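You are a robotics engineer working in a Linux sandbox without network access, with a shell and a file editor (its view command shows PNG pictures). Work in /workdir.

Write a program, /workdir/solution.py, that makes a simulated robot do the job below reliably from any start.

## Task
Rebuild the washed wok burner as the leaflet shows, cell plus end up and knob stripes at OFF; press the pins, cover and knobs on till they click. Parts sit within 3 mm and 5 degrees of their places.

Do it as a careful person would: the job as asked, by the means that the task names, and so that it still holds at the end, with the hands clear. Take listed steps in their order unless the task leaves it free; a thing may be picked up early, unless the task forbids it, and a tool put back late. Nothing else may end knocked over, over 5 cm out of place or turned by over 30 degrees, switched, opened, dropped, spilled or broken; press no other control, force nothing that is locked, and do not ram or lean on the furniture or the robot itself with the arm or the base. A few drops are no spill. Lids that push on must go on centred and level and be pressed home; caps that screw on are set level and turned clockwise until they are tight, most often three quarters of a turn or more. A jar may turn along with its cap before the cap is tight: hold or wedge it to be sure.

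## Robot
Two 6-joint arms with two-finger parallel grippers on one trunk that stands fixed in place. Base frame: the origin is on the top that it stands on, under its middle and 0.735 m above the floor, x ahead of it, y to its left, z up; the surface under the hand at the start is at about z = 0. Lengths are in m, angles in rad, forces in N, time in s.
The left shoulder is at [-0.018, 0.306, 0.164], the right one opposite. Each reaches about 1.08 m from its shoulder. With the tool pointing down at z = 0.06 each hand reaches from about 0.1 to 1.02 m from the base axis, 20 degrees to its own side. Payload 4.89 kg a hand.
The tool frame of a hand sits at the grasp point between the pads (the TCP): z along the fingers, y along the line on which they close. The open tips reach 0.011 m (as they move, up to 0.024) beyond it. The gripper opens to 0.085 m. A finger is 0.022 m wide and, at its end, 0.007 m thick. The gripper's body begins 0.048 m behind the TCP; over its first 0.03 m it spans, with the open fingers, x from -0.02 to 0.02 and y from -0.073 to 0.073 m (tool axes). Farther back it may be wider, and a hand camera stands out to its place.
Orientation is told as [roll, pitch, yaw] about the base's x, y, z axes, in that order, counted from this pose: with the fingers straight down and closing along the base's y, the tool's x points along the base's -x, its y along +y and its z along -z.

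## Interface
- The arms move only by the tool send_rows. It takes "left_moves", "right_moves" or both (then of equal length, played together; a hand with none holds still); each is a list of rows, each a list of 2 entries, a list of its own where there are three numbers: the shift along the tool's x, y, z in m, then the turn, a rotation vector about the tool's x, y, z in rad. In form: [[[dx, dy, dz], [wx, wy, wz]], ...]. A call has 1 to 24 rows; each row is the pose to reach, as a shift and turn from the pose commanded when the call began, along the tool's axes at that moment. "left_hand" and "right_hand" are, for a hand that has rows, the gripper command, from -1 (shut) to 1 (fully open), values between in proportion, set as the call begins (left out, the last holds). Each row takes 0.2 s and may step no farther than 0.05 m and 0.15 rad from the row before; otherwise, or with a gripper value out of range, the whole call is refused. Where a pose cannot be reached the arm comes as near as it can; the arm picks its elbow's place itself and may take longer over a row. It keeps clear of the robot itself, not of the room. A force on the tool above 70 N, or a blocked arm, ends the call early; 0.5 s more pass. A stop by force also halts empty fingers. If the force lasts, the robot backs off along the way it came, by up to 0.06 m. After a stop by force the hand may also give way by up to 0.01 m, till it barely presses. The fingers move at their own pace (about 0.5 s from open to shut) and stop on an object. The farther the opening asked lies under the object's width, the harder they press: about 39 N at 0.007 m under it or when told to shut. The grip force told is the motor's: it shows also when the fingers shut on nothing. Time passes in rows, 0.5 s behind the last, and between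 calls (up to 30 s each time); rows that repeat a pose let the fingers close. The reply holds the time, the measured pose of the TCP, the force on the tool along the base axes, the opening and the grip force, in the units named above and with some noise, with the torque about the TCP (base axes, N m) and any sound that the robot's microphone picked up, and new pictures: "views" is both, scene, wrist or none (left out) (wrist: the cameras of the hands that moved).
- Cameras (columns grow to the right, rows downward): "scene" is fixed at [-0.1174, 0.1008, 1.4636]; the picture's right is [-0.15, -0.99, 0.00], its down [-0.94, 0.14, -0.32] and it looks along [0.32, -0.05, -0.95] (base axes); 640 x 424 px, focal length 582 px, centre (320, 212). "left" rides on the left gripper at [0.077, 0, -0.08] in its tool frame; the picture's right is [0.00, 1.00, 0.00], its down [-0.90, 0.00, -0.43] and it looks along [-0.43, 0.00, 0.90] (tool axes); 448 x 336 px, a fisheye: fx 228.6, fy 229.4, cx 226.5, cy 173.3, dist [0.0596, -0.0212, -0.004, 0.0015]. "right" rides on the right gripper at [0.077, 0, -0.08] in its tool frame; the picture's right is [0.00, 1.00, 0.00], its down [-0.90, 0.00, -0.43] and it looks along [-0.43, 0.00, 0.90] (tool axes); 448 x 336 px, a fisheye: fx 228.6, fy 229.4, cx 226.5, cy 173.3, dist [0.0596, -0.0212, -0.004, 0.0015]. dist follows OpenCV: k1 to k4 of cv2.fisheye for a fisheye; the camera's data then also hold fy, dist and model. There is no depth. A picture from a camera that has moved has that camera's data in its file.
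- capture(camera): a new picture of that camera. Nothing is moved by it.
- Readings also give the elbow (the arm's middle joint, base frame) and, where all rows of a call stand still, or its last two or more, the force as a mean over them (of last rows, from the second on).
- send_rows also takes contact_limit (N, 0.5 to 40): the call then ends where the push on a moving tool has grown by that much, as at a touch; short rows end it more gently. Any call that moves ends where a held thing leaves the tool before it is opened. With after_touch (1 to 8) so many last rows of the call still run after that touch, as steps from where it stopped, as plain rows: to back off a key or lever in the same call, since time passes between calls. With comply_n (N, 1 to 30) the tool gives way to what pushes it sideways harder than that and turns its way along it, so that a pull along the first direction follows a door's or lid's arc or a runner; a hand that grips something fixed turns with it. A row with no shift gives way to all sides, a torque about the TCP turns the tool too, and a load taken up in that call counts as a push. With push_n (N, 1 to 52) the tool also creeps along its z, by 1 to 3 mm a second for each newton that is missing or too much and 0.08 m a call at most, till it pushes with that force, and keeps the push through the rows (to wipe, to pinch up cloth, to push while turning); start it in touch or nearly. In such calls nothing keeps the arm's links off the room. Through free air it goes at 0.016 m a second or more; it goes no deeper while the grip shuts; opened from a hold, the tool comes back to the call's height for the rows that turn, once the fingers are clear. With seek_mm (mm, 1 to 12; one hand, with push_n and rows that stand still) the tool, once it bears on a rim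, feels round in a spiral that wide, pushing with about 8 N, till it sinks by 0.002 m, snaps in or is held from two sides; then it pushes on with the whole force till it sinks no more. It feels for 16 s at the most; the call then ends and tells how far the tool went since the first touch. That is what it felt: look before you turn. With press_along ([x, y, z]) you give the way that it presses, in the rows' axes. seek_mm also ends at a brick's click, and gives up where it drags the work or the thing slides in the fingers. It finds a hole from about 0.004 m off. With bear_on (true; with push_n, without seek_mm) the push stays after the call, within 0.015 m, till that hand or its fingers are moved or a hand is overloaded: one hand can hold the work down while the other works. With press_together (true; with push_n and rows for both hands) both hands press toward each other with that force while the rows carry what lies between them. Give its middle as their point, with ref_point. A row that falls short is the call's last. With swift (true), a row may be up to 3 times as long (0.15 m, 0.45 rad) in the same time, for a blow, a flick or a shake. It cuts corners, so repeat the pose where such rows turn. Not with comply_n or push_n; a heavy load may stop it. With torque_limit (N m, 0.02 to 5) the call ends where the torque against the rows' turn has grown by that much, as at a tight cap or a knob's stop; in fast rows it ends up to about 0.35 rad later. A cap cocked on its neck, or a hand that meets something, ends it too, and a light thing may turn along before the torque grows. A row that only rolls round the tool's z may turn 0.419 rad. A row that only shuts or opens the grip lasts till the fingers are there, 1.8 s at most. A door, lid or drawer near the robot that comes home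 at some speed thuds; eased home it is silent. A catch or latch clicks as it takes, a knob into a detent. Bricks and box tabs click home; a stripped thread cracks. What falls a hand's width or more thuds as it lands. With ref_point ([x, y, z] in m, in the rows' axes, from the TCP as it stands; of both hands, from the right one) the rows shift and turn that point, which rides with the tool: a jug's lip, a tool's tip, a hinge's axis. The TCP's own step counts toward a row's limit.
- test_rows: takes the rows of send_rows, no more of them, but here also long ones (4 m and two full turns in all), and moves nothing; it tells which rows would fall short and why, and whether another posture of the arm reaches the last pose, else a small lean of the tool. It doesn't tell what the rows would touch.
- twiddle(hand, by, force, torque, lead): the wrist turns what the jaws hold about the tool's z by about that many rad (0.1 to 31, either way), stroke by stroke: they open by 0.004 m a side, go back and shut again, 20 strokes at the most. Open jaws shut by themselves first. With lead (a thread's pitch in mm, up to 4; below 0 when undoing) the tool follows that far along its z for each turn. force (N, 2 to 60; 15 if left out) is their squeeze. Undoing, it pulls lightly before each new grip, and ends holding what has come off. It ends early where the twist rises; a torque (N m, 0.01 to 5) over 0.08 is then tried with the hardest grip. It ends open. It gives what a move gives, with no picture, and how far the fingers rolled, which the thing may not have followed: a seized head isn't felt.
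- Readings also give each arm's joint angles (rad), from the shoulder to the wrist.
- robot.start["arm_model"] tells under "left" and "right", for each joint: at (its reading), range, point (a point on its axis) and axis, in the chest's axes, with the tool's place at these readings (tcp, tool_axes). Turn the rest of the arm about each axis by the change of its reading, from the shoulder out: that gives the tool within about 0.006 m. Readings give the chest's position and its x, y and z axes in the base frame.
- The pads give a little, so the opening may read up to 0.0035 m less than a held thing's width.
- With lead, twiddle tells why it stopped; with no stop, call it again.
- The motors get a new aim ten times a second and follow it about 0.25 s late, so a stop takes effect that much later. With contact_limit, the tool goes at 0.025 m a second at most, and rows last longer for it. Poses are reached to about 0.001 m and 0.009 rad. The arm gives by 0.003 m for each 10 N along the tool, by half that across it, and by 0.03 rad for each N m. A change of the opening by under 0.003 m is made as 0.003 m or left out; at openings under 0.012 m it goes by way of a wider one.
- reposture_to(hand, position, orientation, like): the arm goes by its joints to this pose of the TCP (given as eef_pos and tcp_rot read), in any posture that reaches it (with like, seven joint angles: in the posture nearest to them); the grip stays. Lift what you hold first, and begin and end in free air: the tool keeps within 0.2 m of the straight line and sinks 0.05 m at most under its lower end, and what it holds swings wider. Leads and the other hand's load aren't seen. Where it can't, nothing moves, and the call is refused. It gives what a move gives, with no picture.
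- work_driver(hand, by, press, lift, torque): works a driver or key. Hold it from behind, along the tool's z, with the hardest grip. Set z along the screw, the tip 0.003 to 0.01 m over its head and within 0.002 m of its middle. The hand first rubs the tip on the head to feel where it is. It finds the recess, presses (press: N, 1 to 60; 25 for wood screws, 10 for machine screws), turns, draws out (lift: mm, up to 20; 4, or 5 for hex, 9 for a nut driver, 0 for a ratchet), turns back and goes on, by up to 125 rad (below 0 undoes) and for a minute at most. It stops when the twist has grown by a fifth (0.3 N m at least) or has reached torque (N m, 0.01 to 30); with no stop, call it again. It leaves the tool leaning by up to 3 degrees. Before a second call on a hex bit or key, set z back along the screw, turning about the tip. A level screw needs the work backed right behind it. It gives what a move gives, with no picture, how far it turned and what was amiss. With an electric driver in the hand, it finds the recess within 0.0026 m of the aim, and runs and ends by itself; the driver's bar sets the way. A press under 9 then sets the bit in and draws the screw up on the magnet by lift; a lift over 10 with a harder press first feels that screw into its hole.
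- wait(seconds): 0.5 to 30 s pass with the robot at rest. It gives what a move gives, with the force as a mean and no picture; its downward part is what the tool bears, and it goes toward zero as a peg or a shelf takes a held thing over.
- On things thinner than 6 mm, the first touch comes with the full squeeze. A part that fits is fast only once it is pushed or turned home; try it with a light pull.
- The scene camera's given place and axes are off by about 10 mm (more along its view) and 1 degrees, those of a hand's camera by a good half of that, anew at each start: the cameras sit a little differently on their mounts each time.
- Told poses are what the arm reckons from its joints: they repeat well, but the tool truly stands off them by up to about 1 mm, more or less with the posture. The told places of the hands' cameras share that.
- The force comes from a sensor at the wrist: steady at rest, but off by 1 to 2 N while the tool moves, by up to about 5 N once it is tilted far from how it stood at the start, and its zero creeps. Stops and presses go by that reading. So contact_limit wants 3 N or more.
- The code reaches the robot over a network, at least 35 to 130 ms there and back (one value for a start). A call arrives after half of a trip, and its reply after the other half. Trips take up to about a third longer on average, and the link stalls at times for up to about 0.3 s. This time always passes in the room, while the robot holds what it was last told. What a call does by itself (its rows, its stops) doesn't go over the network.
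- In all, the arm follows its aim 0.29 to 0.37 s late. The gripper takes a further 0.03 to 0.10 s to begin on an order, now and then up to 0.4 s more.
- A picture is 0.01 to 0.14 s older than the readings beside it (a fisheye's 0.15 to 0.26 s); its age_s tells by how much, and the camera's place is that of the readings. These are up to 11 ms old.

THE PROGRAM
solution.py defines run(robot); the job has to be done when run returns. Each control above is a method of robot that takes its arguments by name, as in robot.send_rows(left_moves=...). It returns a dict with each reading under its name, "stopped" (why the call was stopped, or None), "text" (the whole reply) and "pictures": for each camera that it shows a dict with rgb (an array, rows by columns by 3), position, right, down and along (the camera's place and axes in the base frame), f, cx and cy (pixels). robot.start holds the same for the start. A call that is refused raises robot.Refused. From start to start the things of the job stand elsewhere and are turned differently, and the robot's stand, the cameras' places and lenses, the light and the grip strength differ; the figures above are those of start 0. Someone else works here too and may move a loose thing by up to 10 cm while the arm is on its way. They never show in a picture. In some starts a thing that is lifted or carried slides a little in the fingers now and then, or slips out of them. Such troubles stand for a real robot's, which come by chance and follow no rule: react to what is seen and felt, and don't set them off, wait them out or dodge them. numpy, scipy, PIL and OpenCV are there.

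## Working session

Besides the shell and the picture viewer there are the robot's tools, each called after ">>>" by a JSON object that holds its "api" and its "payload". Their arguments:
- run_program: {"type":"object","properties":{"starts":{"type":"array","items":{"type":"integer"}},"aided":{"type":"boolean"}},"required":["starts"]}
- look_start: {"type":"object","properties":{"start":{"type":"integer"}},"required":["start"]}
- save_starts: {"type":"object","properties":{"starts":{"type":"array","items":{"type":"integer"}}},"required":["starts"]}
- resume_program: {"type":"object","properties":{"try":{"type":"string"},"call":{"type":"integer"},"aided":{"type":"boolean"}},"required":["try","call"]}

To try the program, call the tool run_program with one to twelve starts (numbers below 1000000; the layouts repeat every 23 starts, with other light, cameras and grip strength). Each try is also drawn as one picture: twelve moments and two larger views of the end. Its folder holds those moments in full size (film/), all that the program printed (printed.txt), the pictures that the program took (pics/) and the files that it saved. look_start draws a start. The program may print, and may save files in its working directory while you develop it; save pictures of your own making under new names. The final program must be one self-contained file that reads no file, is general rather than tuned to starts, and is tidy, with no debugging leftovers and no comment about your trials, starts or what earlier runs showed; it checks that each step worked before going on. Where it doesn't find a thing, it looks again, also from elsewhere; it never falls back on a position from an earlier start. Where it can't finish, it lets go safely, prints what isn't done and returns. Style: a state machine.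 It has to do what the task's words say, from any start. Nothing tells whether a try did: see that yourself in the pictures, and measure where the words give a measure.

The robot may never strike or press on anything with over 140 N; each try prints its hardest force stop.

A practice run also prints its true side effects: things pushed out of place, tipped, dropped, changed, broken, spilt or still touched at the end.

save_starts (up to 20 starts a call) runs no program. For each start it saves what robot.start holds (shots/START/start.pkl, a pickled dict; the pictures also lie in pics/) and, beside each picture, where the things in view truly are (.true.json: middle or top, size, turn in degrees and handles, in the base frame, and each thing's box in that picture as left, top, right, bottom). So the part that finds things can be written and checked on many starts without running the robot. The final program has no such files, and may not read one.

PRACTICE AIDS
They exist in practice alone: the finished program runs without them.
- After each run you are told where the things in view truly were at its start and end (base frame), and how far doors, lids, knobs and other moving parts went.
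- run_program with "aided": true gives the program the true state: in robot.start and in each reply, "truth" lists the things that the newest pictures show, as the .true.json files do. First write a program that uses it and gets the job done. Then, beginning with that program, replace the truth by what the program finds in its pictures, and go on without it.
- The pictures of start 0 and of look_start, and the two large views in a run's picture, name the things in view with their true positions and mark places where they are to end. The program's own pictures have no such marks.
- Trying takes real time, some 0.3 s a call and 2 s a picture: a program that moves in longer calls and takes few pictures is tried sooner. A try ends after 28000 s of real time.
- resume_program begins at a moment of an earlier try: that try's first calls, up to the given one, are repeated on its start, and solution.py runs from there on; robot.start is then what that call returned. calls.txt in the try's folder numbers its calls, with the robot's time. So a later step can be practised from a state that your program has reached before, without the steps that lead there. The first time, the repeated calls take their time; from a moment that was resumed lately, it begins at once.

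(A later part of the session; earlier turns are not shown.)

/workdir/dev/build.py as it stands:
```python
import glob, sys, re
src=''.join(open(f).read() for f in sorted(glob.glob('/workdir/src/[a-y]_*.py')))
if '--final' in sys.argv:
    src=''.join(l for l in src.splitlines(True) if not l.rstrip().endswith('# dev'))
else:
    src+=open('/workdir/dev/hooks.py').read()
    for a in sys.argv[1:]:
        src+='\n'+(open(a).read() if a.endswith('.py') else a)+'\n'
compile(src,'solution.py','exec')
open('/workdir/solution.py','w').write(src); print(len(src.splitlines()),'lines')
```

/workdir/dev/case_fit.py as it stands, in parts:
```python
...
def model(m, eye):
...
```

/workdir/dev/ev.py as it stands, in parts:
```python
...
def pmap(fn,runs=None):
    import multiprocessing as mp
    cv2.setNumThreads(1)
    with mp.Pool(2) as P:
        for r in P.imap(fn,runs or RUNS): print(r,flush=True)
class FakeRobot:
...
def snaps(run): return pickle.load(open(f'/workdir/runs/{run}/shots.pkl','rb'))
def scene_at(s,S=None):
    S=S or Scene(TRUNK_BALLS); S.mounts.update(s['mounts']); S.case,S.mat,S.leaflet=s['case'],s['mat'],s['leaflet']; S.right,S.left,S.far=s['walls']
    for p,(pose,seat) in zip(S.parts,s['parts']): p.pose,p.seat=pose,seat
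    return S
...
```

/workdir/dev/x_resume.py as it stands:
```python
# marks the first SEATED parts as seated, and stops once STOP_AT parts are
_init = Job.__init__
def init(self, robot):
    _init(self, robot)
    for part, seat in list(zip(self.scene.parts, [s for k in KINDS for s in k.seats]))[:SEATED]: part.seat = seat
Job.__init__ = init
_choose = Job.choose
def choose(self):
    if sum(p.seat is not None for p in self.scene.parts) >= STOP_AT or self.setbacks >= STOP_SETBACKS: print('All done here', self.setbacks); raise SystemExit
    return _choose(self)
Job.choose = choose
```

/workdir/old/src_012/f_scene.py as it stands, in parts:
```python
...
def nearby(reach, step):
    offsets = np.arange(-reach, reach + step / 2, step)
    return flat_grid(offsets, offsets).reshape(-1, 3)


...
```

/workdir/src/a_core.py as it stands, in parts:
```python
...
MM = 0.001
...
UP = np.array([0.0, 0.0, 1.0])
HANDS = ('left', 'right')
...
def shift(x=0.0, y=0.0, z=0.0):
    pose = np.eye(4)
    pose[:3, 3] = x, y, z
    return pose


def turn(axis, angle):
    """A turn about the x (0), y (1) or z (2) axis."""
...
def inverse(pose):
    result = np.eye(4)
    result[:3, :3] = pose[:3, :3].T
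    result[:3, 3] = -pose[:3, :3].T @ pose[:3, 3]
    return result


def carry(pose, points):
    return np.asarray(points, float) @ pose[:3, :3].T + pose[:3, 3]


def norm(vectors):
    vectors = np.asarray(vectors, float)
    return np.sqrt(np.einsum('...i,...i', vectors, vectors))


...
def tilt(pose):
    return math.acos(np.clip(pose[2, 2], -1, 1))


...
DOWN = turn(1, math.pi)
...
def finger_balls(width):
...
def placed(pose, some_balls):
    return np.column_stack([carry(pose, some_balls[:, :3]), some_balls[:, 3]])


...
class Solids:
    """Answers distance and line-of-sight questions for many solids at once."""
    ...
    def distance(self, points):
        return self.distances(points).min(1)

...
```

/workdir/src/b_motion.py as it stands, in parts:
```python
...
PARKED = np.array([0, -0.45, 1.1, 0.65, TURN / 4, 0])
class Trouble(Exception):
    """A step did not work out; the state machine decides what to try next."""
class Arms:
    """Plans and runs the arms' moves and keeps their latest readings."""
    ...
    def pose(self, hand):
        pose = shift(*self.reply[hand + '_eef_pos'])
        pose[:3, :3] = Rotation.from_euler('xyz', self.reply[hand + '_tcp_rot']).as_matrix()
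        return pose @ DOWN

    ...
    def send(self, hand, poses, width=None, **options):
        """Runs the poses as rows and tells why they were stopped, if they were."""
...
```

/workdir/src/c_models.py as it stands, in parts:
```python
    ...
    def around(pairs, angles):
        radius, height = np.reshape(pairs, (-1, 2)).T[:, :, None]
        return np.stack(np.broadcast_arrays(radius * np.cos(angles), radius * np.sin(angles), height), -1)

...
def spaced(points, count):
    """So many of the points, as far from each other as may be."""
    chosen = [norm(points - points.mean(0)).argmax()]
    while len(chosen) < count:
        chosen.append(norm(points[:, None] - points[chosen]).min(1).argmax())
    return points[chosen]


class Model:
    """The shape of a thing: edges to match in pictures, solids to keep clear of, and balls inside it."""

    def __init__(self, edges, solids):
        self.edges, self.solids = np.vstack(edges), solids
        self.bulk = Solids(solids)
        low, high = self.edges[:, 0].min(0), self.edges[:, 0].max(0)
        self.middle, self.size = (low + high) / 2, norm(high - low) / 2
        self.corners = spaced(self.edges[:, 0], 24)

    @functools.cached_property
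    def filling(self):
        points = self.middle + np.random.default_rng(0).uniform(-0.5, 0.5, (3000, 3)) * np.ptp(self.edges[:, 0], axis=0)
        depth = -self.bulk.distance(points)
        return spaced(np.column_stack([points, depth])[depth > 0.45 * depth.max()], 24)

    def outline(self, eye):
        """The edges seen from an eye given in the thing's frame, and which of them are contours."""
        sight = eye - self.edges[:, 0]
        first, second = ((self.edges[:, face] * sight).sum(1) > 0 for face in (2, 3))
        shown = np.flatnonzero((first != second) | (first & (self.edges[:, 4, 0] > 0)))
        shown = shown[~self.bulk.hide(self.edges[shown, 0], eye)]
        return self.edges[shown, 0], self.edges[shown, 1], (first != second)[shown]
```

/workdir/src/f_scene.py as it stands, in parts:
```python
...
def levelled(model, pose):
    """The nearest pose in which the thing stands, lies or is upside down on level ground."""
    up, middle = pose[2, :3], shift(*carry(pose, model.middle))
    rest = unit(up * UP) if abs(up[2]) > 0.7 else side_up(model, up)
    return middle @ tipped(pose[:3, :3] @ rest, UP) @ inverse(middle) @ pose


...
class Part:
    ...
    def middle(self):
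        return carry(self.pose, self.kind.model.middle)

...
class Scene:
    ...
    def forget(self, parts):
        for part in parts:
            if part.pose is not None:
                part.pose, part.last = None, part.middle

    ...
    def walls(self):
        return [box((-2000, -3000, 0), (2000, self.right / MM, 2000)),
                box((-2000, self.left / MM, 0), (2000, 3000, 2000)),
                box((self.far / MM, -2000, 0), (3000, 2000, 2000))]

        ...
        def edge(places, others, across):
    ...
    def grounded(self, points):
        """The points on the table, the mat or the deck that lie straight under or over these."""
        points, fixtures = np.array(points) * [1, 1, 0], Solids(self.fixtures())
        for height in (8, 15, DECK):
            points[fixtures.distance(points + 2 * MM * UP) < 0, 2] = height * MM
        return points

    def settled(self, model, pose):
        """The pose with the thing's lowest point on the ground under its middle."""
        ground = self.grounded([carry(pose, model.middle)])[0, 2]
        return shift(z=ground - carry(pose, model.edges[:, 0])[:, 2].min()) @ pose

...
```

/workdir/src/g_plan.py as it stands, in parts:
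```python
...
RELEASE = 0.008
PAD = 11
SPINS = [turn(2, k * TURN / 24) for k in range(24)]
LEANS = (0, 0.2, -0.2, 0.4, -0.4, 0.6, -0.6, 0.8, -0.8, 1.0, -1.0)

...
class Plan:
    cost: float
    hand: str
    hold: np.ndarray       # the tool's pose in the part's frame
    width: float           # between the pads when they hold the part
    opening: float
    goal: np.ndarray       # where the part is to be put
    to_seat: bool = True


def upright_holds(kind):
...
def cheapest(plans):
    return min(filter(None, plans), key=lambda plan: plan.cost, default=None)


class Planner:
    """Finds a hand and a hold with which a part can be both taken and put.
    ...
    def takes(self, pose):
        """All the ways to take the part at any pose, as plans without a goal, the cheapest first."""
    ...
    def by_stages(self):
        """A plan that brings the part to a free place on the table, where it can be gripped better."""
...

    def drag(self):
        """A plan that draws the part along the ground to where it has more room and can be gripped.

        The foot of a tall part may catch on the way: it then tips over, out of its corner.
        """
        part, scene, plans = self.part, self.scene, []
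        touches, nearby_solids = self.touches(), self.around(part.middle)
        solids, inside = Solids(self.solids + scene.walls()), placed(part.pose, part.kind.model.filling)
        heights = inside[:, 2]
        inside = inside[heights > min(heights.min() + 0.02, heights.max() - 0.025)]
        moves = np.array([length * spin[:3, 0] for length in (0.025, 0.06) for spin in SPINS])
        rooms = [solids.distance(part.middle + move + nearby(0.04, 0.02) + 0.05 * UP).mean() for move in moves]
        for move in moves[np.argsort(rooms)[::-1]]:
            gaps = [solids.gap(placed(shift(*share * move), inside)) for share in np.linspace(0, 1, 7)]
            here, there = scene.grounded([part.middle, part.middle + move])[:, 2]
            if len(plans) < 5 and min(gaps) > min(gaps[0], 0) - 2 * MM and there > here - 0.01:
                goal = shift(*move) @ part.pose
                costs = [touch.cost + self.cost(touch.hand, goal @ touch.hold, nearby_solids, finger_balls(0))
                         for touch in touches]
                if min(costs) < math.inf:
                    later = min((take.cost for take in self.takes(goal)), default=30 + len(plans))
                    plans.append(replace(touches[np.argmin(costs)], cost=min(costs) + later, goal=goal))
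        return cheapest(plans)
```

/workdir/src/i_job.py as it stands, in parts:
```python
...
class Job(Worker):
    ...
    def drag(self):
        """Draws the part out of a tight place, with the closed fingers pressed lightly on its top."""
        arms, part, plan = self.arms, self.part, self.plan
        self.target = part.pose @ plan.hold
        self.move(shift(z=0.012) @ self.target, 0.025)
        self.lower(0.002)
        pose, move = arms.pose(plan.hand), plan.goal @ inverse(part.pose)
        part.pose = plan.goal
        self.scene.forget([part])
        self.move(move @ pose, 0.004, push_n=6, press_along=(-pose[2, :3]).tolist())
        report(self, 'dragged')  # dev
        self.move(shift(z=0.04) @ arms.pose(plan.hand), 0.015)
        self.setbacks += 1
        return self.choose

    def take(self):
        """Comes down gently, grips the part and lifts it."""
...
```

```bash
cd /workdir && export OMP_NUM_THREADS=1 OPENBLAS_NUM_THREADS=1 && sed -n 72,101p src/c_models.py && grep -n "def spaced" -A10 src/*.py && grep -n "def grounded" -A14 src/f_scene.py && cat > /tmp/t5.py <<'E'
exec(open('/workdir/dev/t_plan.py').read().split("def f(job)")[0])
SS=snaps('024_start173')
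def f(i):
    S=scene_at(SS[i]); part=S.parts[10]; P=part.pose; out=[f'scene {i}']
    A=Arms(FakeRobot({h:PARKED for h in HANDS})); PL=Planner(A,S,part); solids=Solids(PL.solids+S.walls()).around(part.middle[None],0.25)
    pts=carry(P,spaced(part.kind.model.edges[:,0],90)); m=part.middle
    base=np.minimum(solids.distance(pts),0); res=[]
    t0=time.time()
    for spin in SPINS:
        for length in (0.02,0.04,0.07,0.1):
            for ang in (0,.4,-.4,.8,-.8,1.3,-1.3):
                mv=length*spin[:3,0]
                way=[shift(*(m+s*mv))@turn(2,s*ang)@shift(*-m) for s in np.linspace(0,1,12)[1:]]
                worst=min((solids.distance(carry(w,pts))).min() for w in way)-base.min()
                if worst>-1*MM:
                    room=solids.distance(m+mv+nearby(0.04,0.02)+0.05*UP).mean()
                    res.append((room,worst,mv,ang,way[-1]))
    res.sort(key=lambda r:-r[0]); out.append(f'{len(res)} free, {time.time()-t0:.0f}s base {base.min()/MM:.1f}')
    for r in res[:14]:
        out.append(f'  room {r[0]/MM:.0f} worst {r[1]/MM:.1f} move {(inverse(S.case)[:3,:3]@r[2]/MM).round()} ang {r[3]} takes {len(PL.takes(r[4]@P))}')
    return '\n'.join(out)
pmap(f,[55,73,85,91])
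E
timeout 550 python3 /tmp/t5.py
```

```text
    """So many of the points, as far from each other as may be."""
    chosen = [norm(points - points.mean(0)).argmax()]
    while len(chosen) < count:
        chosen.append(norm(points[:, None] - points[chosen]).min(1).argmax())
    return points[chosen]


class Model:
    """The shape of a thing: edges to match in pictures, solids to keep clear of, and balls inside it."""

    def __init__(self, edges, solids):
        self.edges, self.solids = np.vstack(edges), solids
        self.bulk = Solids(solids)
        low, high = self.edges[:, 0].min(0), self.edges[:, 0].max(0)
        self.middle, self.size = (low + high) / 2, norm(high - low) / 2
        self.corners = spaced(self.edges[:, 0], 24)

    def filling(self):
        points = self.middle + np.random.default_rng(0).uniform(-0.5, 0.5, (3000, 3)) * np.ptp(self.edges[:, 0], axis=0)
        depth = -self.bulk.distance(points)
        return spaced(np.column_stack([points, depth])[depth > 0.45 * depth.max()], 24)

    def outline(self, eye):
        """The edges seen from an eye given in the thing's frame, and which of them are contours."""
        sight = eye - self.edges[:, 0]
        first, second = ((self.edges[:, face] * sight).sum(1) > 0 for face in (2, 3))
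        shown = np.flatnonzero((first != second) | (first & (self.edges[:, 4, 0] > 0)))
        shown = shown[~self.bulk.hide(self.edges[shown, 0], eye)]
        return self.edges[shown, 0], self.edges[shown, 1], (first != second)[shown]
src/c_models.py:71:def spaced(points, count):
src/c_models.py-72-    """So many of the points, as far from each other as may be."""
src/c_models.py-73-    chosen = [norm(points - points.mean(0)).argmax()]
src/c_models.py-74-    while len(chosen) < count:
src/c_models.py-75-        chosen.append(norm(points[:, None] - points[chosen]).min(1).argmax())
src/c_models.py-76-    return points[chosen]
src/c_models.py-77-
src/c_models.py-78-
src/c_models.py-79-class Model:
src/c_models.py-80-    """The shape of a thing: edges to match in pictures, solids to keep clear of, and balls inside it."""
src/c_models.py-81-
470:    def grounded(self, points):
471-        """The points on the table, the mat or the deck that lie straight under or over these."""
472-        points, fixtures = np.array(points) * [1, 1, 0], Solids(self.fixtures())
473-        for height in (8, 15, DECK):
474-            points[fixtures.distance(points + 2 * MM * UP) < 0, 2] = height * MM
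475-        return points
476-
477-    def settled(self, model, pose):
478-        """The pose with the thing's lowest point on the ground under its middle."""
479-        ground = self.grounded([carry(pose, model.middle)])[0, 2]
480-        return shift(z=ground - carry(pose, model.edges[:, 0])[:, 2].min()) @ pose
481-
482-    def propped(self, model, pose):
483-        """The pose with one side raised, where the thing stands across the mat's edge."""
484-        middle, points = carry(pose, model.middle), carry(pose, model.edges[::3, 0])
scene 55
8 free, 1s base -0.0
  room 24 worst 0.0 move [20.  0.  0.] ang 0 takes 0
  room 24 worst 0.0 move [40.  1.  0.] ang 0 takes 0
  room 24 worst 0.0 move [-20.  -0.  -0.] ang 0 takes 0
  room 23 worst 0.0 move [-40.  -1.  -0.] ang 0 takes 0
  room 22 worst 0.0 move [19.  5.  0.] ang 0 takes 0
  room 22 worst 0.0 move [-19.   5.  -0.] ang 0 takes 0
  room 19 worst -0.6 move [-17.  10.  -0.] ang 0 takes 0
  room 19 worst -0.6 move [-39.  10.  -0.] ang 0 takes 0
scene 73
27 free, 1s base 0.0
  room 39 worst -1.0 move [-10. -39.   0.] ang 0 takes 44
  room 37 worst -1.0 move [-20. -35.   0.] ang 0 takes 8
  room 37 worst -1.0 move [-20. -35.   0.] ang -0.4 takes 12
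  room 37 worst -1.0 move [-60. -36.   0.] ang 0.4 takes 135
  room 35 worst -1.0 move [-28. -29.   0.] ang 0 takes 15
  room 33 worst 0.0 move [  0. -20.   0.] ang -0.4 takes 40
  room 32 worst 0.0 move [ -5. -19.   0.] ang 0 takes 0
  room 32 worst 0.0 move [ -5. -19.   0.] ang -0.4 takes 22
  room 32 worst -1.0 move [-34. -20.   0.] ang 0 takes 18
  room 32 worst -1.0 move [-34. -20.   0.] ang 0.4 takes 0
  room 31 worst 0.0 move [-10. -17.   0.] ang 0 takes 0
  room 31 worst -1.0 move [-10. -17.   0.] ang 0.4 takes 15
  room 31 worst -1.0 move [-10. -17.   0.] ang -0.4 takes 22
  room 31 worst -1.0 move [-10. -17.   0.] ang 0.8 takes 0
scene 85
141 free, 1s base -1.7
  room 42 worst -0.8 move [-86. -51.   0.] ang 0 takes 50
  room 42 worst -0.8 move [-86. -51.   0.] ang 0.4 takes 12
  room 42 worst 0.1 move [-86. -51.   0.] ang -0.4 takes 343
  room 42 worst -0.8 move [-86. -51.   0.] ang 0.8 takes 0
  room 42 worst -0.8 move [-86. -51.   0.] ang -0.8 takes 118
  room 42 worst -0.8 move [-86. -51.   0.] ang 1.3 takes 22
  room 42 worst -0.8 move [-86. -51.   0.] ang -1.3 takes 32
  room 41 worst 0.6 move [-25. -97.   0.] ang 0 takes 0
  room 41 worst 0.2 move [-25. -97.   0.] ang 0.4 takes 0
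  room 41 worst -0.6 move [-25. -97.   0.] ang 0.8 takes 60
  room 41 worst -0.2 move [-17. -68.   0.] ang 0 takes 0
  room 41 worst -0.8 move [-34. -61.   0.] ang 0 takes 18
  room 41 worst 0.2 move [-34. -61.   0.] ang 0.4 takes 30
  room 41 worst -0.8 move [-34. -61.   0.] ang -0.4 takes 0
scene 91
144 free, 1s base -3.0
  room 41 worst 0.5 move [-86. -51.   0.] ang 0 takes 48
  room 41 worst 0.5 move [-86. -51.   0.] ang 0.4 takes 12
  room 41 worst 1.5 move [-86. -51.   0.] ang -0.4 takes 272
  room 41 worst 0.5 move [-86. -51.   0.] ang 0.8 takes 0
  room 41 worst 0.8 move [-86. -51.   0.] ang -0.8 takes 124
  room 41 worst 0.5 move [-86. -51.   0.] ang 1.3 takes 48
  room 41 worst 0.5 move [-86. -51.   0.] ang -1.3 takes 33
  room 41 worst -0.7 move [-17. -68.   0.] ang 0 takes 0
  room 41 worst -1.0 move [-17. -68.   0.] ang -1.3 takes 12
  room 41 worst 1.2 move [-25. -97.   0.] ang 0 takes 0
  room 41 worst 0.1 move [-25. -97.   0.] ang 0.4 takes 0
  room 41 worst -0.9 move [-25. -97.   0.] ang 0.8 takes 102
  room 41 worst 0.5 move [-34. -61.   0.] ang 0 takes 21
  room 41 worst -0.2 move [-34. -61.   0.] ang 0.4 takes 24
```

```bash
cd /workdir && export OMP_NUM_THREADS=1 OPENBLAS_NUM_THREADS=1 && head -24 src/a_core.py && sed -n 1,70p src/c_models.py && grep -n "def nearby" -A6 src/*.py && grep -n "filling" src/*.py && cat dev/x_drag.py && grep -n "def walls" -A12 src/f_scene.py && grep -n "def forget" -A10 src/f_scene.py; grep -c "^    -- drag" runs/019_*/trace.txt
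```

```text
"""Rebuilds the wok burner as its leaflet shows.

A state machine finds the case and the parts with the hand cameras, then takes each part in the
leaflet's order: look, grip, measure it in the hand, seat it by force, let go, check.
"""
import copy
import functools
import itertools
import math
from dataclasses import dataclass, replace

import cv2
import numpy as np
from scipy.ndimage import maximum_filter
from scipy.spatial.transform import Rotation

MM = 0.001
TURN = 2 * math.pi
UP = np.array([0.0, 0.0, 1.0])
HANDS = ('left', 'right')
OTHER = {'left': 'right', 'right': 'left'}


# ---------------------------------------------------------------- poses (4 x 4 matrices)


# ---------------------------------------------------------------- edge models (sizes in mm)
# An edge sample is five vectors: its place, its direction, the normals of its two faces and,
# in the fifth, whether it shows when both faces are turned to the eye.

def edge_samples(points, tangents, first, second, sharp):
    vectors = np.broadcast_arrays(np.asarray(points) * MM, tangents, first, second, float(sharp))
    return np.stack(vectors, -2).reshape(-1, 5, 3)


def straight(a, b, first, second, step=4):
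    a, b = np.array(a, float), np.array(b, float)
    count = int(np.clip(norm(b - a) / step, 2, 24))
    points = a + (b - a) * ((np.arange(count) + 0.5) / count)[:, None]
    return edge_samples(points, unit(b - a), np.array(first), np.array(second), True)


def turned(profile, x=0, y=0):
    """Edges of a round body; the (radius, height) profile runs with the material on its left."""
    profile = np.array(profile, float)
    steps = np.diff(profile, axis=0)
    normals = unit(steps[:, ::-1] * [1, -1])

    def around(pairs, angles):
        radius, height = np.reshape(pairs, (-1, 2)).T[:, :, None]
        return np.stack(np.broadcast_arrays(radius * np.cos(angles), radius * np.sin(angles), height), -1)

    edges = []
    for corner, first, second in zip(profile[1:], normals, normals[1:]):
        angles = np.linspace(0, TURN, int(np.clip(corner[0] * 2, 10, 90)), endpoint=False)
        edges.append(edge_samples(around(corner, angles) + [x, y, 0], around((1, 0), angles + TURN / 4),
                                  around(first, angles), around(second, angles), first @ second < 0.8))
    angles = np.linspace(0, TURN, 48, endpoint=False)
    for corner, step, normal in zip(profile, steps, normals):
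        if normal[0] > 0.3:
            count = math.ceil(norm(step) / 3.5)
            points = corner + step * ((np.arange(count) + 0.5) / count)[:, None]
            edges.append(edge_samples(around(points, angles) + [x, y, 0], around(unit(step), angles),
                                      around(normal, angles - TURN / 96),
                                      around(normal, angles + TURN / 96), False))
    return np.vstack(edges)


def slab(outline, near, far):
    """Edges of a plate between two values of y; its (x, z) outline runs anticlockwise."""
    corners = np.insert(np.array(outline, float), 1, 0, axis=1)
    following = np.roll(corners, -1, 0)
    normals = unit((following - corners)[:, ::-1] * [1, 0, -1])
    across = np.array([0.0, 1.0, 0.0])
    edges = []
    for a, b, normal, before in zip(corners, following, normals, np.roll(normals, 1, 0)):
        edges += [straight(a + across * near, b + across * near, normal, -across),
                  straight(a + across * far, b + across * far, normal, across),
                  straight(a + across * near, a + across * far, normal, before)]
    return np.vstack(edges)


def block(low, high):
    (x0, y0, z0), (x1, y1, z1) = low, high
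    return slab([(x0, z0), (x1, z0), (x1, z1), (x0, z1)], y0, y1)


def edges_moved(pose, edges):
    result = edges.copy()
    result[:, :4] = edges[:, :4] @ pose[:3, :3].T
    result[:, 0] += pose[:3, 3]
    return result


src/e_vision.py:13:def nearby(reach, step):
src/e_vision.py-14-    offsets = np.arange(-reach, reach + step / 2, step)
src/e_vision.py-15-    return flat_grid(offsets, offsets).reshape(-1, 3)
src/e_vision.py-16-
src/e_vision.py-17-
src/e_vision.py-18-def sample(image, pixels):
src/e_vision.py-19-    pixels = np.asarray(pixels, np.float32)
src/c_models.py:90:    def filling(self):
src/f_scene.py:171:        inside = model.filling[model.filling[:, 2] < self.kind.painted * MM, :3] - model.middle
src/f_scene.py:586:        return Solids(self.things() + self.walls()).gap(placed(pose, kind.model.filling)) > -overlap
src/g_plan.py:261:        inside = placed(part.pose, part.kind.model.filling)
src/g_plan.py:277:        solids, inside = Solids(self.solids + scene.walls()), placed(part.pose, part.kind.model.filling)
# forces one drag for each fallen part, to practise dragging
DRAGGED = {}
_best, _stages = Planner.best, Planner.by_stages
def forced(self):
    return id(self.part) in DROPPED and id(self.part) not in DRAGGED and DROP.get('drag') is not None
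def best(self, goal, to_seat=True):
    if to_seat and forced(self): return None
    return _best(self, goal, to_seat)
def stages(self):
    if forced(self):
        DRAGGED[id(self.part)] = 1; plan = self.drag(); trace('forced drag', plan and ((plan.goal - self.part.pose)[:3, 3] / MM).round(), (self.part.middle / MM).round())
        if plan: return plan
        plan = _best(self, self.scene.case @ JOB[0].seat) if tilt(self.part.pose) < 1.1 else None
        if plan: return plan
    return _stages(self)
Planner.best, Planner.by_stages = best, stages
380:    def walls(self):
381-        return [box((-2000, -3000, 0), (2000, self.right / MM, 2000)),
382-                box((-2000, self.left / MM, 0), (2000, 3000, 2000)),
383-                box((self.far / MM, -2000, 0), (3000, 2000, 2000))]
384-
385-    def find_walls(self, views):
386-        """The table's edges, where the bright top meets the darker walls."""
387-        def edge(places, others, across):
388-            points = flat_grid(places, others) if across == 0 else flat_grid(others, places).swapaxes(0, 1)
389-            total, counts = 0, 10
390-            for view in views:
391-                pixels, seen = view.sees(points)
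392-                level = np.log(sample(view.image, pixels).mean(-1) + 0.05)
353:    def forget(self, parts):
354-        for part in parts:
355-            if part.pose is not None:
356-                part.pose, part.last = None, part.middle
357-
358-    def store(self):
359-        """The point about which most of the loose parts stand."""
360-        return self.case[:3, 3] if self.mat is None else carry(self.mat, MAT.middle)
361-
362-    def known(self, *without):
363-        """The models and poses of all that has been found."""
runs/019_start140/trace.txt:3
runs/019_start141/trace.txt:0
runs/019_start142/trace.txt:3
runs/019_start143/trace.txt:3
runs/019_start144/trace.txt:2
runs/019_start145/trace.txt:1
runs/019_start146/trace.txt:2
runs/019_start147/trace.txt:2
runs/019_start148/trace.txt:3
runs/019_start149/trace.txt:0
runs/019_start150/trace.txt:3
runs/019_start151/trace.txt:3
```

```bash
cd /workdir && export OMP_NUM_THREADS=1 OPENBLAS_NUM_THREADS=1 && python3 - <<'E'
def sub(p,old,new):
    s=open(p).read(); assert s.count(old)==1,(p,old); open(p,'w').write(s.replace(old,new))
sub('src/a_core.py','import functools\n','import functools\nimport heapq\n')
sub('src/c_models.py','''    def outline(self, eye):
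''','''    @functools.cached_property
    def skin(self):
        """Small balls just inside the edges."""
        centres = spaced(self.edges[:, 0] - 2 * MM * (self.edges[:, 2] + self.edges[:, 3]), 90)
        return np.column_stack([centres, np.full(len(centres), 2 * MM)])

    def outline(self, eye):
''')
p='src/g_plan.py'
sub(p,'PAD = 11\n','PAD = 11\nDRAG_STEP = 0.004\n')
sub(p,'''    to_seat: bool = True
''','''    to_seat: bool = True
    way: tuple = ()        # the shifts by which a part that is not gripped is drawn to its goal
''')
s=open(p).read(); i=s.index('    def drag(self):')
s=s[:i]+'''    def ways(self, solids):
        """The cheapest way along the ground to each place that the part can be drawn to: a cost and its shifts.

        The ways keep a little room where they can. A part that leans may also be drawn over the mat's edge.
        """
        part, model = self.part, self.part.kind.model
        skin, ground = placed(part.pose, model.skin), self.scene.grounded([part.middle])[0, 2]
        least = np.minimum(solids.distance(skin[:, :3]) - skin[:, 3], 0) - MM
        shapes = [(1, skin + [0, 0, 3 * MM, 3 * MM]), (2, skin)]
        if tilt(part.pose @ inverse(levelled(model, part.pose))) > 0.1:
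            shapes.append((4, np.maximum(skin, [-1, -1, 0.011, 0])))

        @functools.cache
        def toll(*cell):
            move = DRAG_STEP * np.array(cell)
            if ground > 0.02 > self.scene.grounded([part.middle + move])[0, 2]:
                return math.inf
            return next((price for price, shape in shapes
                         if np.all(solids.distance(shape[:, :3] + move) - shape[:, 3] > least)), math.inf)

        queue, ways = [(0.0, [(0, 0, 0)])], {}
        while queue:
            cost, way = heapq.heappop(queue)
            if cost < math.inf and way[-1] not in ways and len(way) < 50:
                ways[way[-1]] = cost, DRAG_STEP * np.array(way)
                for x, y in itertools.product((-1, 0, 1), repeat=2):
                    cell = way[-1][0] + x, way[-1][1] + y, 0
                    if cell not in ways:
                        heapq.heappush(queue, (cost + toll(*cell) * DRAG_STEP * math.hypot(x, y), way + [cell]))
        return [(cost, way[1:]) for cost, way in ways.values() if len(way) > 5]

    def drag(self):
        """A plan that draws the part some way toward a place where it has more room and can be gripped."""
        part, plans, ends = self.part, [], []
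        touches, solids = self.touches(), Solids(self.solids + self.scene.walls()).around(part.middle[None], 0.4)
        ways, surroundings = self.ways(solids), part.middle + nearby(0.04, 0.02) + 0.05 * UP
        ways.sort(key=lambda entry: 0.08 * entry[0] - solids.distance(surroundings + entry[1][-1]).mean())
        for length, way in ways:
            if len(plans) < 6 and len(ends) < 20 and all(norm(way[-1] - end) > 0.03 for end in ends):
                ends.append(way[-1])
                goals = [shift(*move) @ part.pose for move in way[:16][::-4]]
                costs = [touch.cost + max(self.cost(touch.hand, goal @ touch.hold, solids, finger_balls(0))
                                          for goal in goals) for touch in touches]
                if min(costs) < math.inf:
                    later = min((take.cost for take in self.takes(shift(*way[-1]) @ part.pose)), default=30)
                    plans.append(replace(touches[np.argmin(costs)], cost=min(costs) + later + 30 * length,
                                         goal=goals[0], way=tuple(way[:16])))
        return cheapest(plans)
'''
open(p,'w').write(s)
sub('src/i_job.py','''        pose, move = arms.pose(plan.hand), plan.goal @ inverse(part.pose)
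        part.pose = plan.goal
        self.scene.forget([part])
        self.move(move @ pose, 0.004, push_n=6, press_along=(-pose[2, :3]).tolist())
''','''        pose, part.pose = arms.pose(plan.hand), plan.goal
        self.scene.forget([part])
        rows = [shift(*move) @ pose for move in plan.way + plan.way[-1:]]
        if stopped := arms.send(plan.hand, rows, push_n=6, press_along=(-pose[2, :3]).tolist()):
            raise Trouble(f'the hand was stopped: {stopped}')
''')
E
python3 dev/build.py; cat > /tmp/t6.py <<'E'
exec(open('/workdir/dev/t_plan.py').read().split("def f(job)")[0])
def f(job):
    run,i=job; S=scene_at(snaps(run)[i]); part=S.parts[10]; out=[f'{run} {i}']
    A=Arms(FakeRobot({h:PARKED for h in HANDS}))
    for k in range(4):
        t0=time.time(); PL=Planner(A,S,part); n=len(PL.takes(part.pose))
        if n and k: out.append(f'   takes {n}, stages {PL.by_stages() is not None}'); break
        plan=PL.drag()
        if plan is None: out.append('   NONE'); break
        out.append(f"   {plan.hand} c{plan.cost:.1f} lean {tilt(part.pose@plan.hold@DOWN):.1f} way {[(inverse(S.case)[:3,:3]@m/MM).round()[:2].tolist() for m in plan.way[::-4][::-1]]} {time.time()-t0:.0f}s"); part.pose=plan.goal
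    return '\n'.join(out)
pmap(f,[('023_start173',48),('023_start173',60),('024_start173',55),('024_start173',61),('024_start173',73),('024_start173',85)])
E
timeout 550 python3 /tmp/t6.py
```

```text
2456 lines
023_start173 48
   right c12.3 lean 0.2 way [[-16.0, -4.0], [-32.0, -4.0], [-48.0, -5.0], [-64.0, -5.0]] 11s
   right c9.2 lean 0.2 way [[-16.0, -0.0], [-32.0, -0.0], [-48.0, -1.0], [-64.0, -1.0]] 24s
   takes 9, stages False
023_start173 60
   right c20.6 lean 0.2 way [[16.0, -12.0], [32.0, -28.0], [37.0, -43.0], [25.0, -60.0]] 9s
   takes 84, stages False
024_start173 55
   left c11.1 lean 0.0 way [[-12.0, -0.0], [-24.0, -4.0]] 6s
   takes 8, stages False
024_start173 61
   left c33.6 lean 0.2 way [[-4.0, -0.0], [-16.0, -4.0]] 3s
   right c32.2 lean 0.0 way [[-4.0, 4.0], [-20.0, -0.0]] 2s
   right c31.4 lean 0.0 way [[4.0, 0.0], [20.0, 0.0]] 2s
   right c32.2 lean 0.0 way [[-4.0, 4.0], [-20.0, -0.0]] 2s
024_start173 73
   right c8.7 lean 0.0 way [[-4.0, -4.0], [-4.0, -20.0], [-3.0, -36.0]] 3s
   takes 124, stages True
024_start173 85
   left c9.0 lean 0.0 way [[-4.0, -0.0], [-20.0, 4.0]] 3s
   takes 18, stages True
```

```bash
cd /workdir && export OMP_NUM_THREADS=1 OPENBLAS_NUM_THREADS=1 && grep -n "^class Part" -B1 -A22 src/f_scene.py && python3 - <<'E'
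def sub(p,old,new):
    s=open(p).read(); assert s.count(old)==1,(p,old); open(p,'w').write(s.replace(old,new))
p='src/g_plan.py'
sub(p,'''                    later = min((take.cost for take in self.takes(shift(*way[-1]) @ part.pose)), default=30)
                    plans.append(replace(touches[np.argmin(costs)], cost=min(costs) + later + 30 * length,
                                         goal=goals[0], way=tuple(way[:16])))
''','''                    cost = min(costs) + 30 * length + self.cost_from(shift(*way[-1]) @ part.pose)
                    plans.append(replace(touches[np.argmin(costs)], cost=cost, goal=goals[0], way=tuple(way[:16])))
''')
sub(p,'''    def drag(self):
''','''    def cost_from(self, pose):
        """How awkward it will be to go on with the part, once it has been left at this pose and come to rest."""
        model, later = self.part.kind.model, copy.copy(self)
        later.part = replace(self.part, pose=self.scene.settled(model, levelled(model, pose)))
        plan = later.by_stages()
        return plan.cost if plan else 50

    def drag(self):
''')
E
python3 dev/build.py; timeout 550 python3 /tmp/t6.py
```

```text
314-@dataclass(eq=False)
315:class Part:
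316-    kind: Kind
317-    pose: np.ndarray = None      # None while it isn't known to lie anywhere
318-    seat: np.ndarray = None      # in the case's frame, once it sits there
319-    last: np.ndarray = None      # the point at which it went missing
320-    troubles: int = 0            # how often there was no way to grip it
321-
322-    @property
323-    def middle(self):
324-        return carry(self.pose, self.kind.model.middle)
325-
326-    def rank(self):
327-        """Among like parts: first a missing one or one astray on the case, last the troublesome and the fallen."""
328-        return () if self.pose is None else (self.troubles, self.middle[2] < DECK * MM, round(tilt(self.pose), 1))
329-
330-
331-class Scene:
332-    """What is known of the table and the things on it."""
333-
334-    def __init__(self, robot_balls):
335-        self.mounts = {hand: np.eye(4) for hand in HANDS}
336-        self.case = self.mat = self.leaflet = None
337-        self.parts = [Part(kind) for kind in KINDS for _ in kind.seats]
2462 lines
023_start173 48
   right c20.5 lean 0.2 way [[16.0, -4.0], [32.0, -4.0], [48.0, -3.0], [64.0, -3.0]] 30s
   left c18.5 lean 0.2 way [[16.0, 0.0], [32.0, 0.0], [48.0, 1.0], [64.0, 1.0]] 35s
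   takes 24, stages True
023_start173 60
   left c21.3 lean 0.2 way [[12.0, -4.0], [28.0, -20.0]] 30s
   left c19.7 lean 0.0 way [[16.0, 0.0], [32.0, 0.0], [48.0, -3.0], [64.0, -3.0]] 37s
   left c15.8 lean 0.0 way [[16.0, 0.0], [32.0, 0.0], [48.0, 1.0], [64.0, -11.0]] 36s
   takes 171, stages True
024_start173 55
   left c9.8 lean 0.2 way [[-8.0, -4.0], [-8.0, -20.0], [-3.0, -36.0]] 20s
   NONE
024_start173 61
   right c19.0 lean 0.2 way [[-16.0, -0.0], [-32.0, -0.0], [-36.0, -13.0], [-36.0, -29.0]] 6s
   left c11.8 lean 0.0 way [[0.0, -12.0], [8.0, -28.0]] 18s
   left c12.2 lean 0.0 way [[-4.0, -4.0], [-8.0, -20.0]] 17s
   left c11.2 lean 0.0 way [[0.0, -4.0], [0.0, -20.0]] 15s
024_start173 73
   right c12.3 lean 0.0 way [[-4.0, -4.0], [-4.0, -20.0], [-3.0, -36.0]] 6s
   takes 124, stages True
024_start173 85
   left c12.7 lean 0.0 way [[-4.0, -0.0], [-20.0, 4.0]] 6s
   takes 18, stages True
```

```bash
cd /workdir && python3 dev/build.py dev/x_resume.py "SEATED=10; STOP_AT=11; STOP_SETBACKS=10"
```

```text
2477 lines
```

>>> {"api": "resume_program", "payload": {"try": "022_start173", "call": 275}}

```text
start 173: the program ran to its end; ended at 3789 s after 636 calls; force stops 0; side effects: none; picture: runs/025_start173/film.png
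truly, at the start (base frame, m): wok burner case middle [0.34, 0.059, 0.05], turned -91.0 degrees; blue drip pan middle [0.42, 0.348, 0.01], turned -93.0 degrees; burner head middle [0.192, 0.285, 0.022], turned 2.0 degrees; brass flame ring middle [0.224, 0.463, 0.008], turned -165.0 degrees; brass centre burner middle [0.328, -0.245, 0.019], turned -90.0 degrees; red cell middle [0.328, -0.295, 0.039], turned -90.0 degrees; wok support arm middle [0.414, -0.144, 0.04], turned 0.0 degrees; wok support arm middle [0.414, -0.192, 0.04], turned 0.0 degrees; wok support arm middle [0.414, -0.24, 0.04], turned 0.0 degrees; wok support arm middle [0.414, -0.288, 0.04], turned 0.0 degrees; wok support arm middle [0.414, -0.336, 0.04], turned 0.0 degrees; chrome bezel middle [0.238, -0.14, 0.02], turned -90.0 degrees; chrome bezel middle [0.238, -0.212, 0.02], turned -90.0 degrees; white spark pin middle [0.323, -0.366, 0.03], turned 142.0 degrees; black gas knob middle [0.254, -0.298, 0.02], turned 180.0 degrees; copper flame sensor middle [0.431, -0.394, 0.022], turned -24.0 degrees
truly, at the end (base frame, m): wok burner case middle [0.34, 0.059, 0.05], turned -91.0 degrees; blue drip pan middle [0.375, 0.059, 0.08], turned -111.0 degrees; burner head middle [0.374, 0.059, 0.092], turned -26.0 degrees; brass flame ring middle [0.374, 0.058, 0.1], turned 161.0 degrees; brass centre burner middle [0.373, 0.059, 0.117], turned -57.0 degrees; red cell middle [0.329, -0.304, 0.039], turned -91.0 degrees; wok support arm middle [0.378, -0.1, 0.019], turned 171.0 degrees; wok support arm middle [0.299, 0.116, 0.102], turned 143.0 degrees; wok support arm middle [0.297, 0.004, 0.102], turned -144.0 degrees; wok support arm middle [0.405, 0.148, 0.102], turned 71.0 degrees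; wok support arm middle [0.47, 0.058, 0.102], turned -1.0 degrees; chrome bezel middle [0.244, -0.147, 0.02], turned -91.0 degrees; chrome bezel middle [0.242, -0.219, 0.02], turned -91.0 degrees; cell cover middle [0.043, -0.216, 0.011], turned -13.0 degrees; white spark pin middle [0.357, 0.117, 0.093], turned -124.0 degrees; black gas knob middle [0.255, -0.305, 0.02], turned 178.0 degrees
Trouble with the support arm: there is no way to grip it
Trouble with the support arm: there is no way to grip it
Trouble with the support arm: there is no way to grip it
Trouble with the support arm: there is no way to grip it
Trouble with the support arm: there is no way to grip it
Trouble with the support arm: there is no way to grip it
Trouble with the support arm: there is no way to grip it
Trouble with the support arm: the fingers did not close on it
Trouble with the support arm: the fingers did not close on it
All done here 10
```

```bash
cd /workdir && cp old/final_a.py solution.py && md5sum solution.py; cat runs/025_start173/trace.txt | cut -c1-150 | grep "plan \|TAKEN\|dragged\|Trouble\|grip \|down \|cpu\|-- survey" | tr -s ' ' | tail -60
```

```text
89215e95b27d7c5e96590589afcdd4ef  solution.py
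 -- survey 564.0
 cell 0.79 [ 328. -293. 38.] 0.0 TAKEN
 cell cover 0.91 [ 41. -215. 10.] 0.0 TAKEN
 knob 0.86 [ 223. -428. 12.] 0.0 TAKEN
 knob 0.83 [ 255. -296. 20.] 0.0 TAKEN
 bezel 0.8 [ 238. -211. 19.] 0.0 TAKEN
 bezel 0.75 [ 237. -139. 20.] 0.0 TAKEN
 cell 0.74 [ 328. -293. 38.] 0.0 TAKEN
 cell cover 0.89 [ 42. -215. 10.] 0.0 TAKEN
 knob 0.85 [ 224. -428. 12.] 0.0 TAKEN
 knob 0.83 [ 255. -296. 20.] 0.0 TAKEN
 bezel 0.83 [ 238. -139. 19.] 0.0 TAKEN
 bezel 0.79 [ 238. -210. 20.] 0.0 TAKEN
case [ 0.3749 0.0596 -0. ] -0.012122928215247773 walls -0.6400000000000001 0.7720000000000002 0.7440000000000001 cpu 36.344774047
 support arm 0.69 [340. -87. 21.] 2.78 TAKEN
Trouble with the support arm: there is no way to grip it
 support arm 0.7 [340. -87. 21.] 2.78 TAKEN
 plan support arm right 22.0 lean 2.88 0 (array([ 0.4138, -0.0809, 0.0583]), 2.7781770541360187)
 dragged [ 64.85 -3.49 -14.84] [-0.4 0.7 -1.5] 0.0 None | 
 support arm 0.59 [712. 179. 3.] 1.57 TAKEN
Trouble with the support arm: there is no way to grip it
Trouble with the support arm: there is no way to grip it
 support arm 0.62 [714. 181. 3.] 1.57 TAKEN
Trouble with the support arm: there is no way to grip it
 support arm 0.62 [709. 179. 3.] 1.57 TAKEN
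Trouble with the support arm: there is no way to grip it
 support arm 0.58 [ 0. -505. 36.] 1.6 TAKEN
Trouble with the support arm: there is no way to grip it
 support arm 0.57 [731. 182. 19.] 2.37 TAKEN
Trouble with the support arm: there is no way to grip it
 plan support arm left 9.7 lean 0.0 0.015 True
 down None [-0.0628 -0.4075 0.1352] [ 2.6 -1. -1.5]
 grip 0.0 [ 2.5 -1.2 -0.9] 24.3
Trouble with the support arm: the fingers did not close on it
 plan support arm left 5.2 lean 0.4 0.028 (array([ 0.24 , 0.3202, -0.0113]), 0.0)
 down None [ 0.4213 -0.0145 -0.3222] [ 2.8 -1.9 -1.3]
 grip 0.0 [ 3. -1.9 -1.4] 24.3
Trouble with the support arm: the fingers did not close on it
cpu 6263.131564262
```

View /workdir/runs/025_start173/film.png

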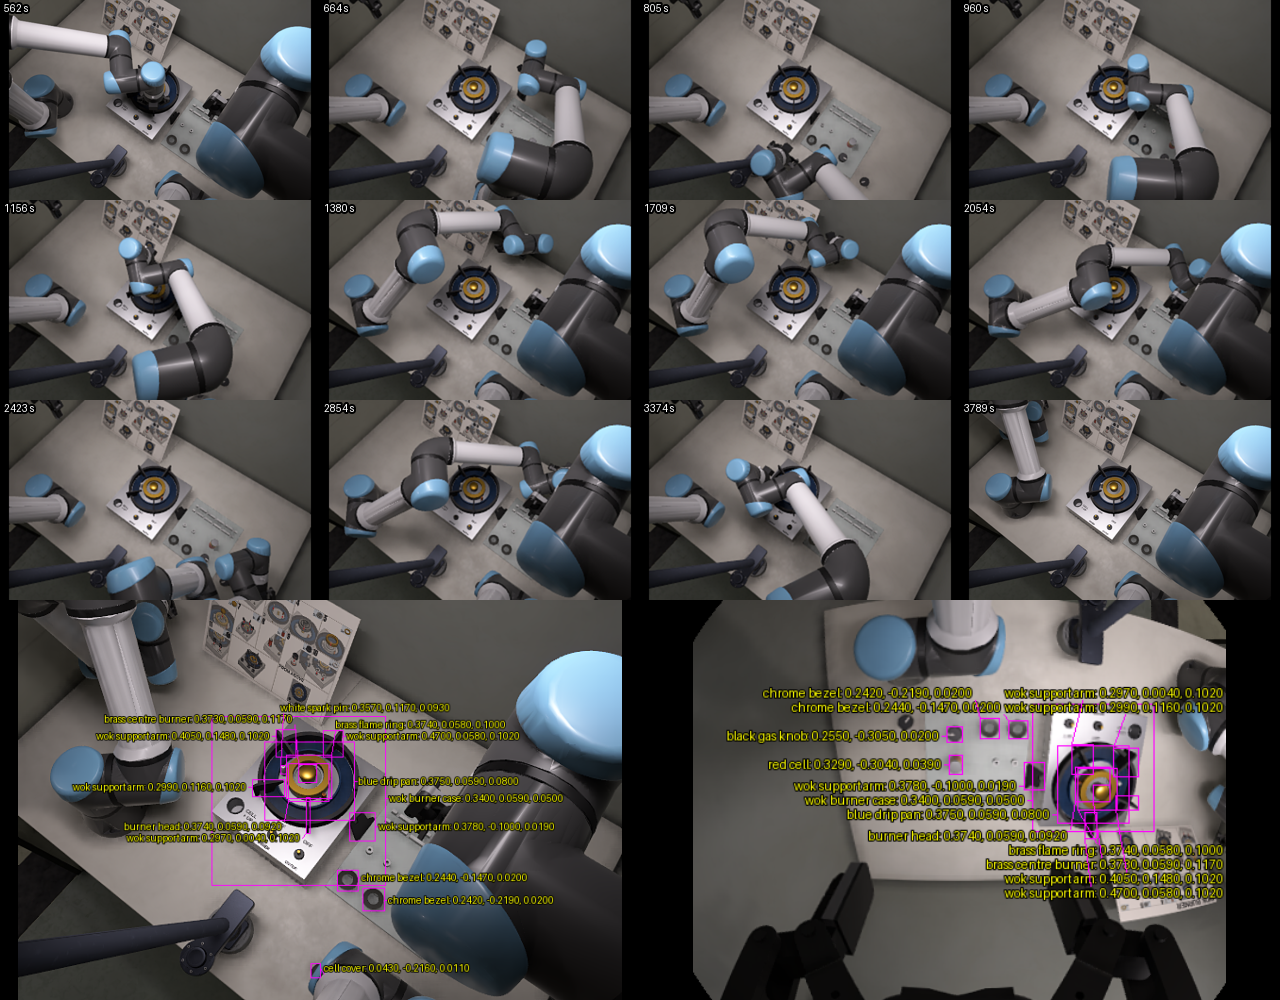

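```bash
cd /workdir && mv src old/src_025_pathdrag && cp -r old/src_022 src && md5sum solution.py runs/022_start164/solution.py runs/022_start175/solution.py && python3 -m py_compile solution.py && grep -nE "# dev|trace\(|open\(|pickle|truth" solution.py | head; for s in $(seq 164 175); do echo "$s: $(tr '\n' '|' < runs/022_start$s/printed.txt | cut -c1-520)"; done
```

```text
89215e95b27d7c5e96590589afcdd4ef  solution.py
89215e95b27d7c5e96590589afcdd4ef  runs/022_start164/solution.py
89215e95b27d7c5e96590589afcdd4ef  runs/022_start175/solution.py
164: All parts are in place.|
165: Trouble with the knob: it is no longer where it was|All parts are in place.|
166: All parts are in place.|
167: All parts are in place.|
168: Trouble with the support arm: the hand was stopped: stopped in row 5 (right hand): the held thing left the tool; the commanded pose is now the measured one|All parts are in place.|
169: Trouble with the drip pan: the left arm was stopped on its way: stopped in row 8 (left hand): the held thing left the tool; the commanded pose is now the measured one|Trouble with the cell cover: the left arm was stopped on its way: stopped in row 6 (left hand): the held thing left the tool; the commanded pose is now the measured one|Trouble with the bezel: the hand was stopped: stopped in row 5 (left hand): the held thing left the tool; the commanded pose is now the measured one|All parts are in place.|
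170: All parts are in place.|
171: Trouble with the support arm: the hand was stopped: stopped in row 5 (left hand): the held thing left the tool; the commanded pose is now the measured one|All parts are in place.|
172: All parts are in place.|
173: Trouble with the support arm: the left arm was stopped on its way: stopped in row 7 (left hand): the held thing left the tool; the commanded pose is now the measured one|Trouble with the support arm: there is no way to grip it|Trouble with the support arm: there is no way to grip it|Trouble with the support arm: there is no way to grip it|Trouble with the support arm: there is no way to grip it|Trouble with the support arm: there is no way to grip it|Trouble with the support arm: there is no way to grip it|Trouble 
174: Trouble with the drip pan: the left arm was stopped on its way: stopped in row 4 (left hand): the held thing left the tool; the commanded pose is now the measured one|Trouble with the burner head: the right arm was stopped on its way: stopped in row 5 (right hand): the held thing left the tool; the commanded pose is now the measured one|Trouble with the flame ring: the hand was stopped: stopped in row 5 (left hand): the held thing left the tool; the commanded pose is now the measured one|All parts are in place.|
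175: Trouble with the drip pan: it did not go in|Trouble with the support arm: the left arm was stopped on its way: stopped in row 7 (left hand): the held thing left the tool; the commanded pose is now the measured one|Trouble with the support arm: the left arm was stopped on its way: stopped in row 8 (left hand): the held thing left the tool; the commanded pose is now the measured one|Trouble with the cell: it is no longer where it was|Trouble with the bezel: the left arm was stopped on its way: stopped in row 7 (left 
```

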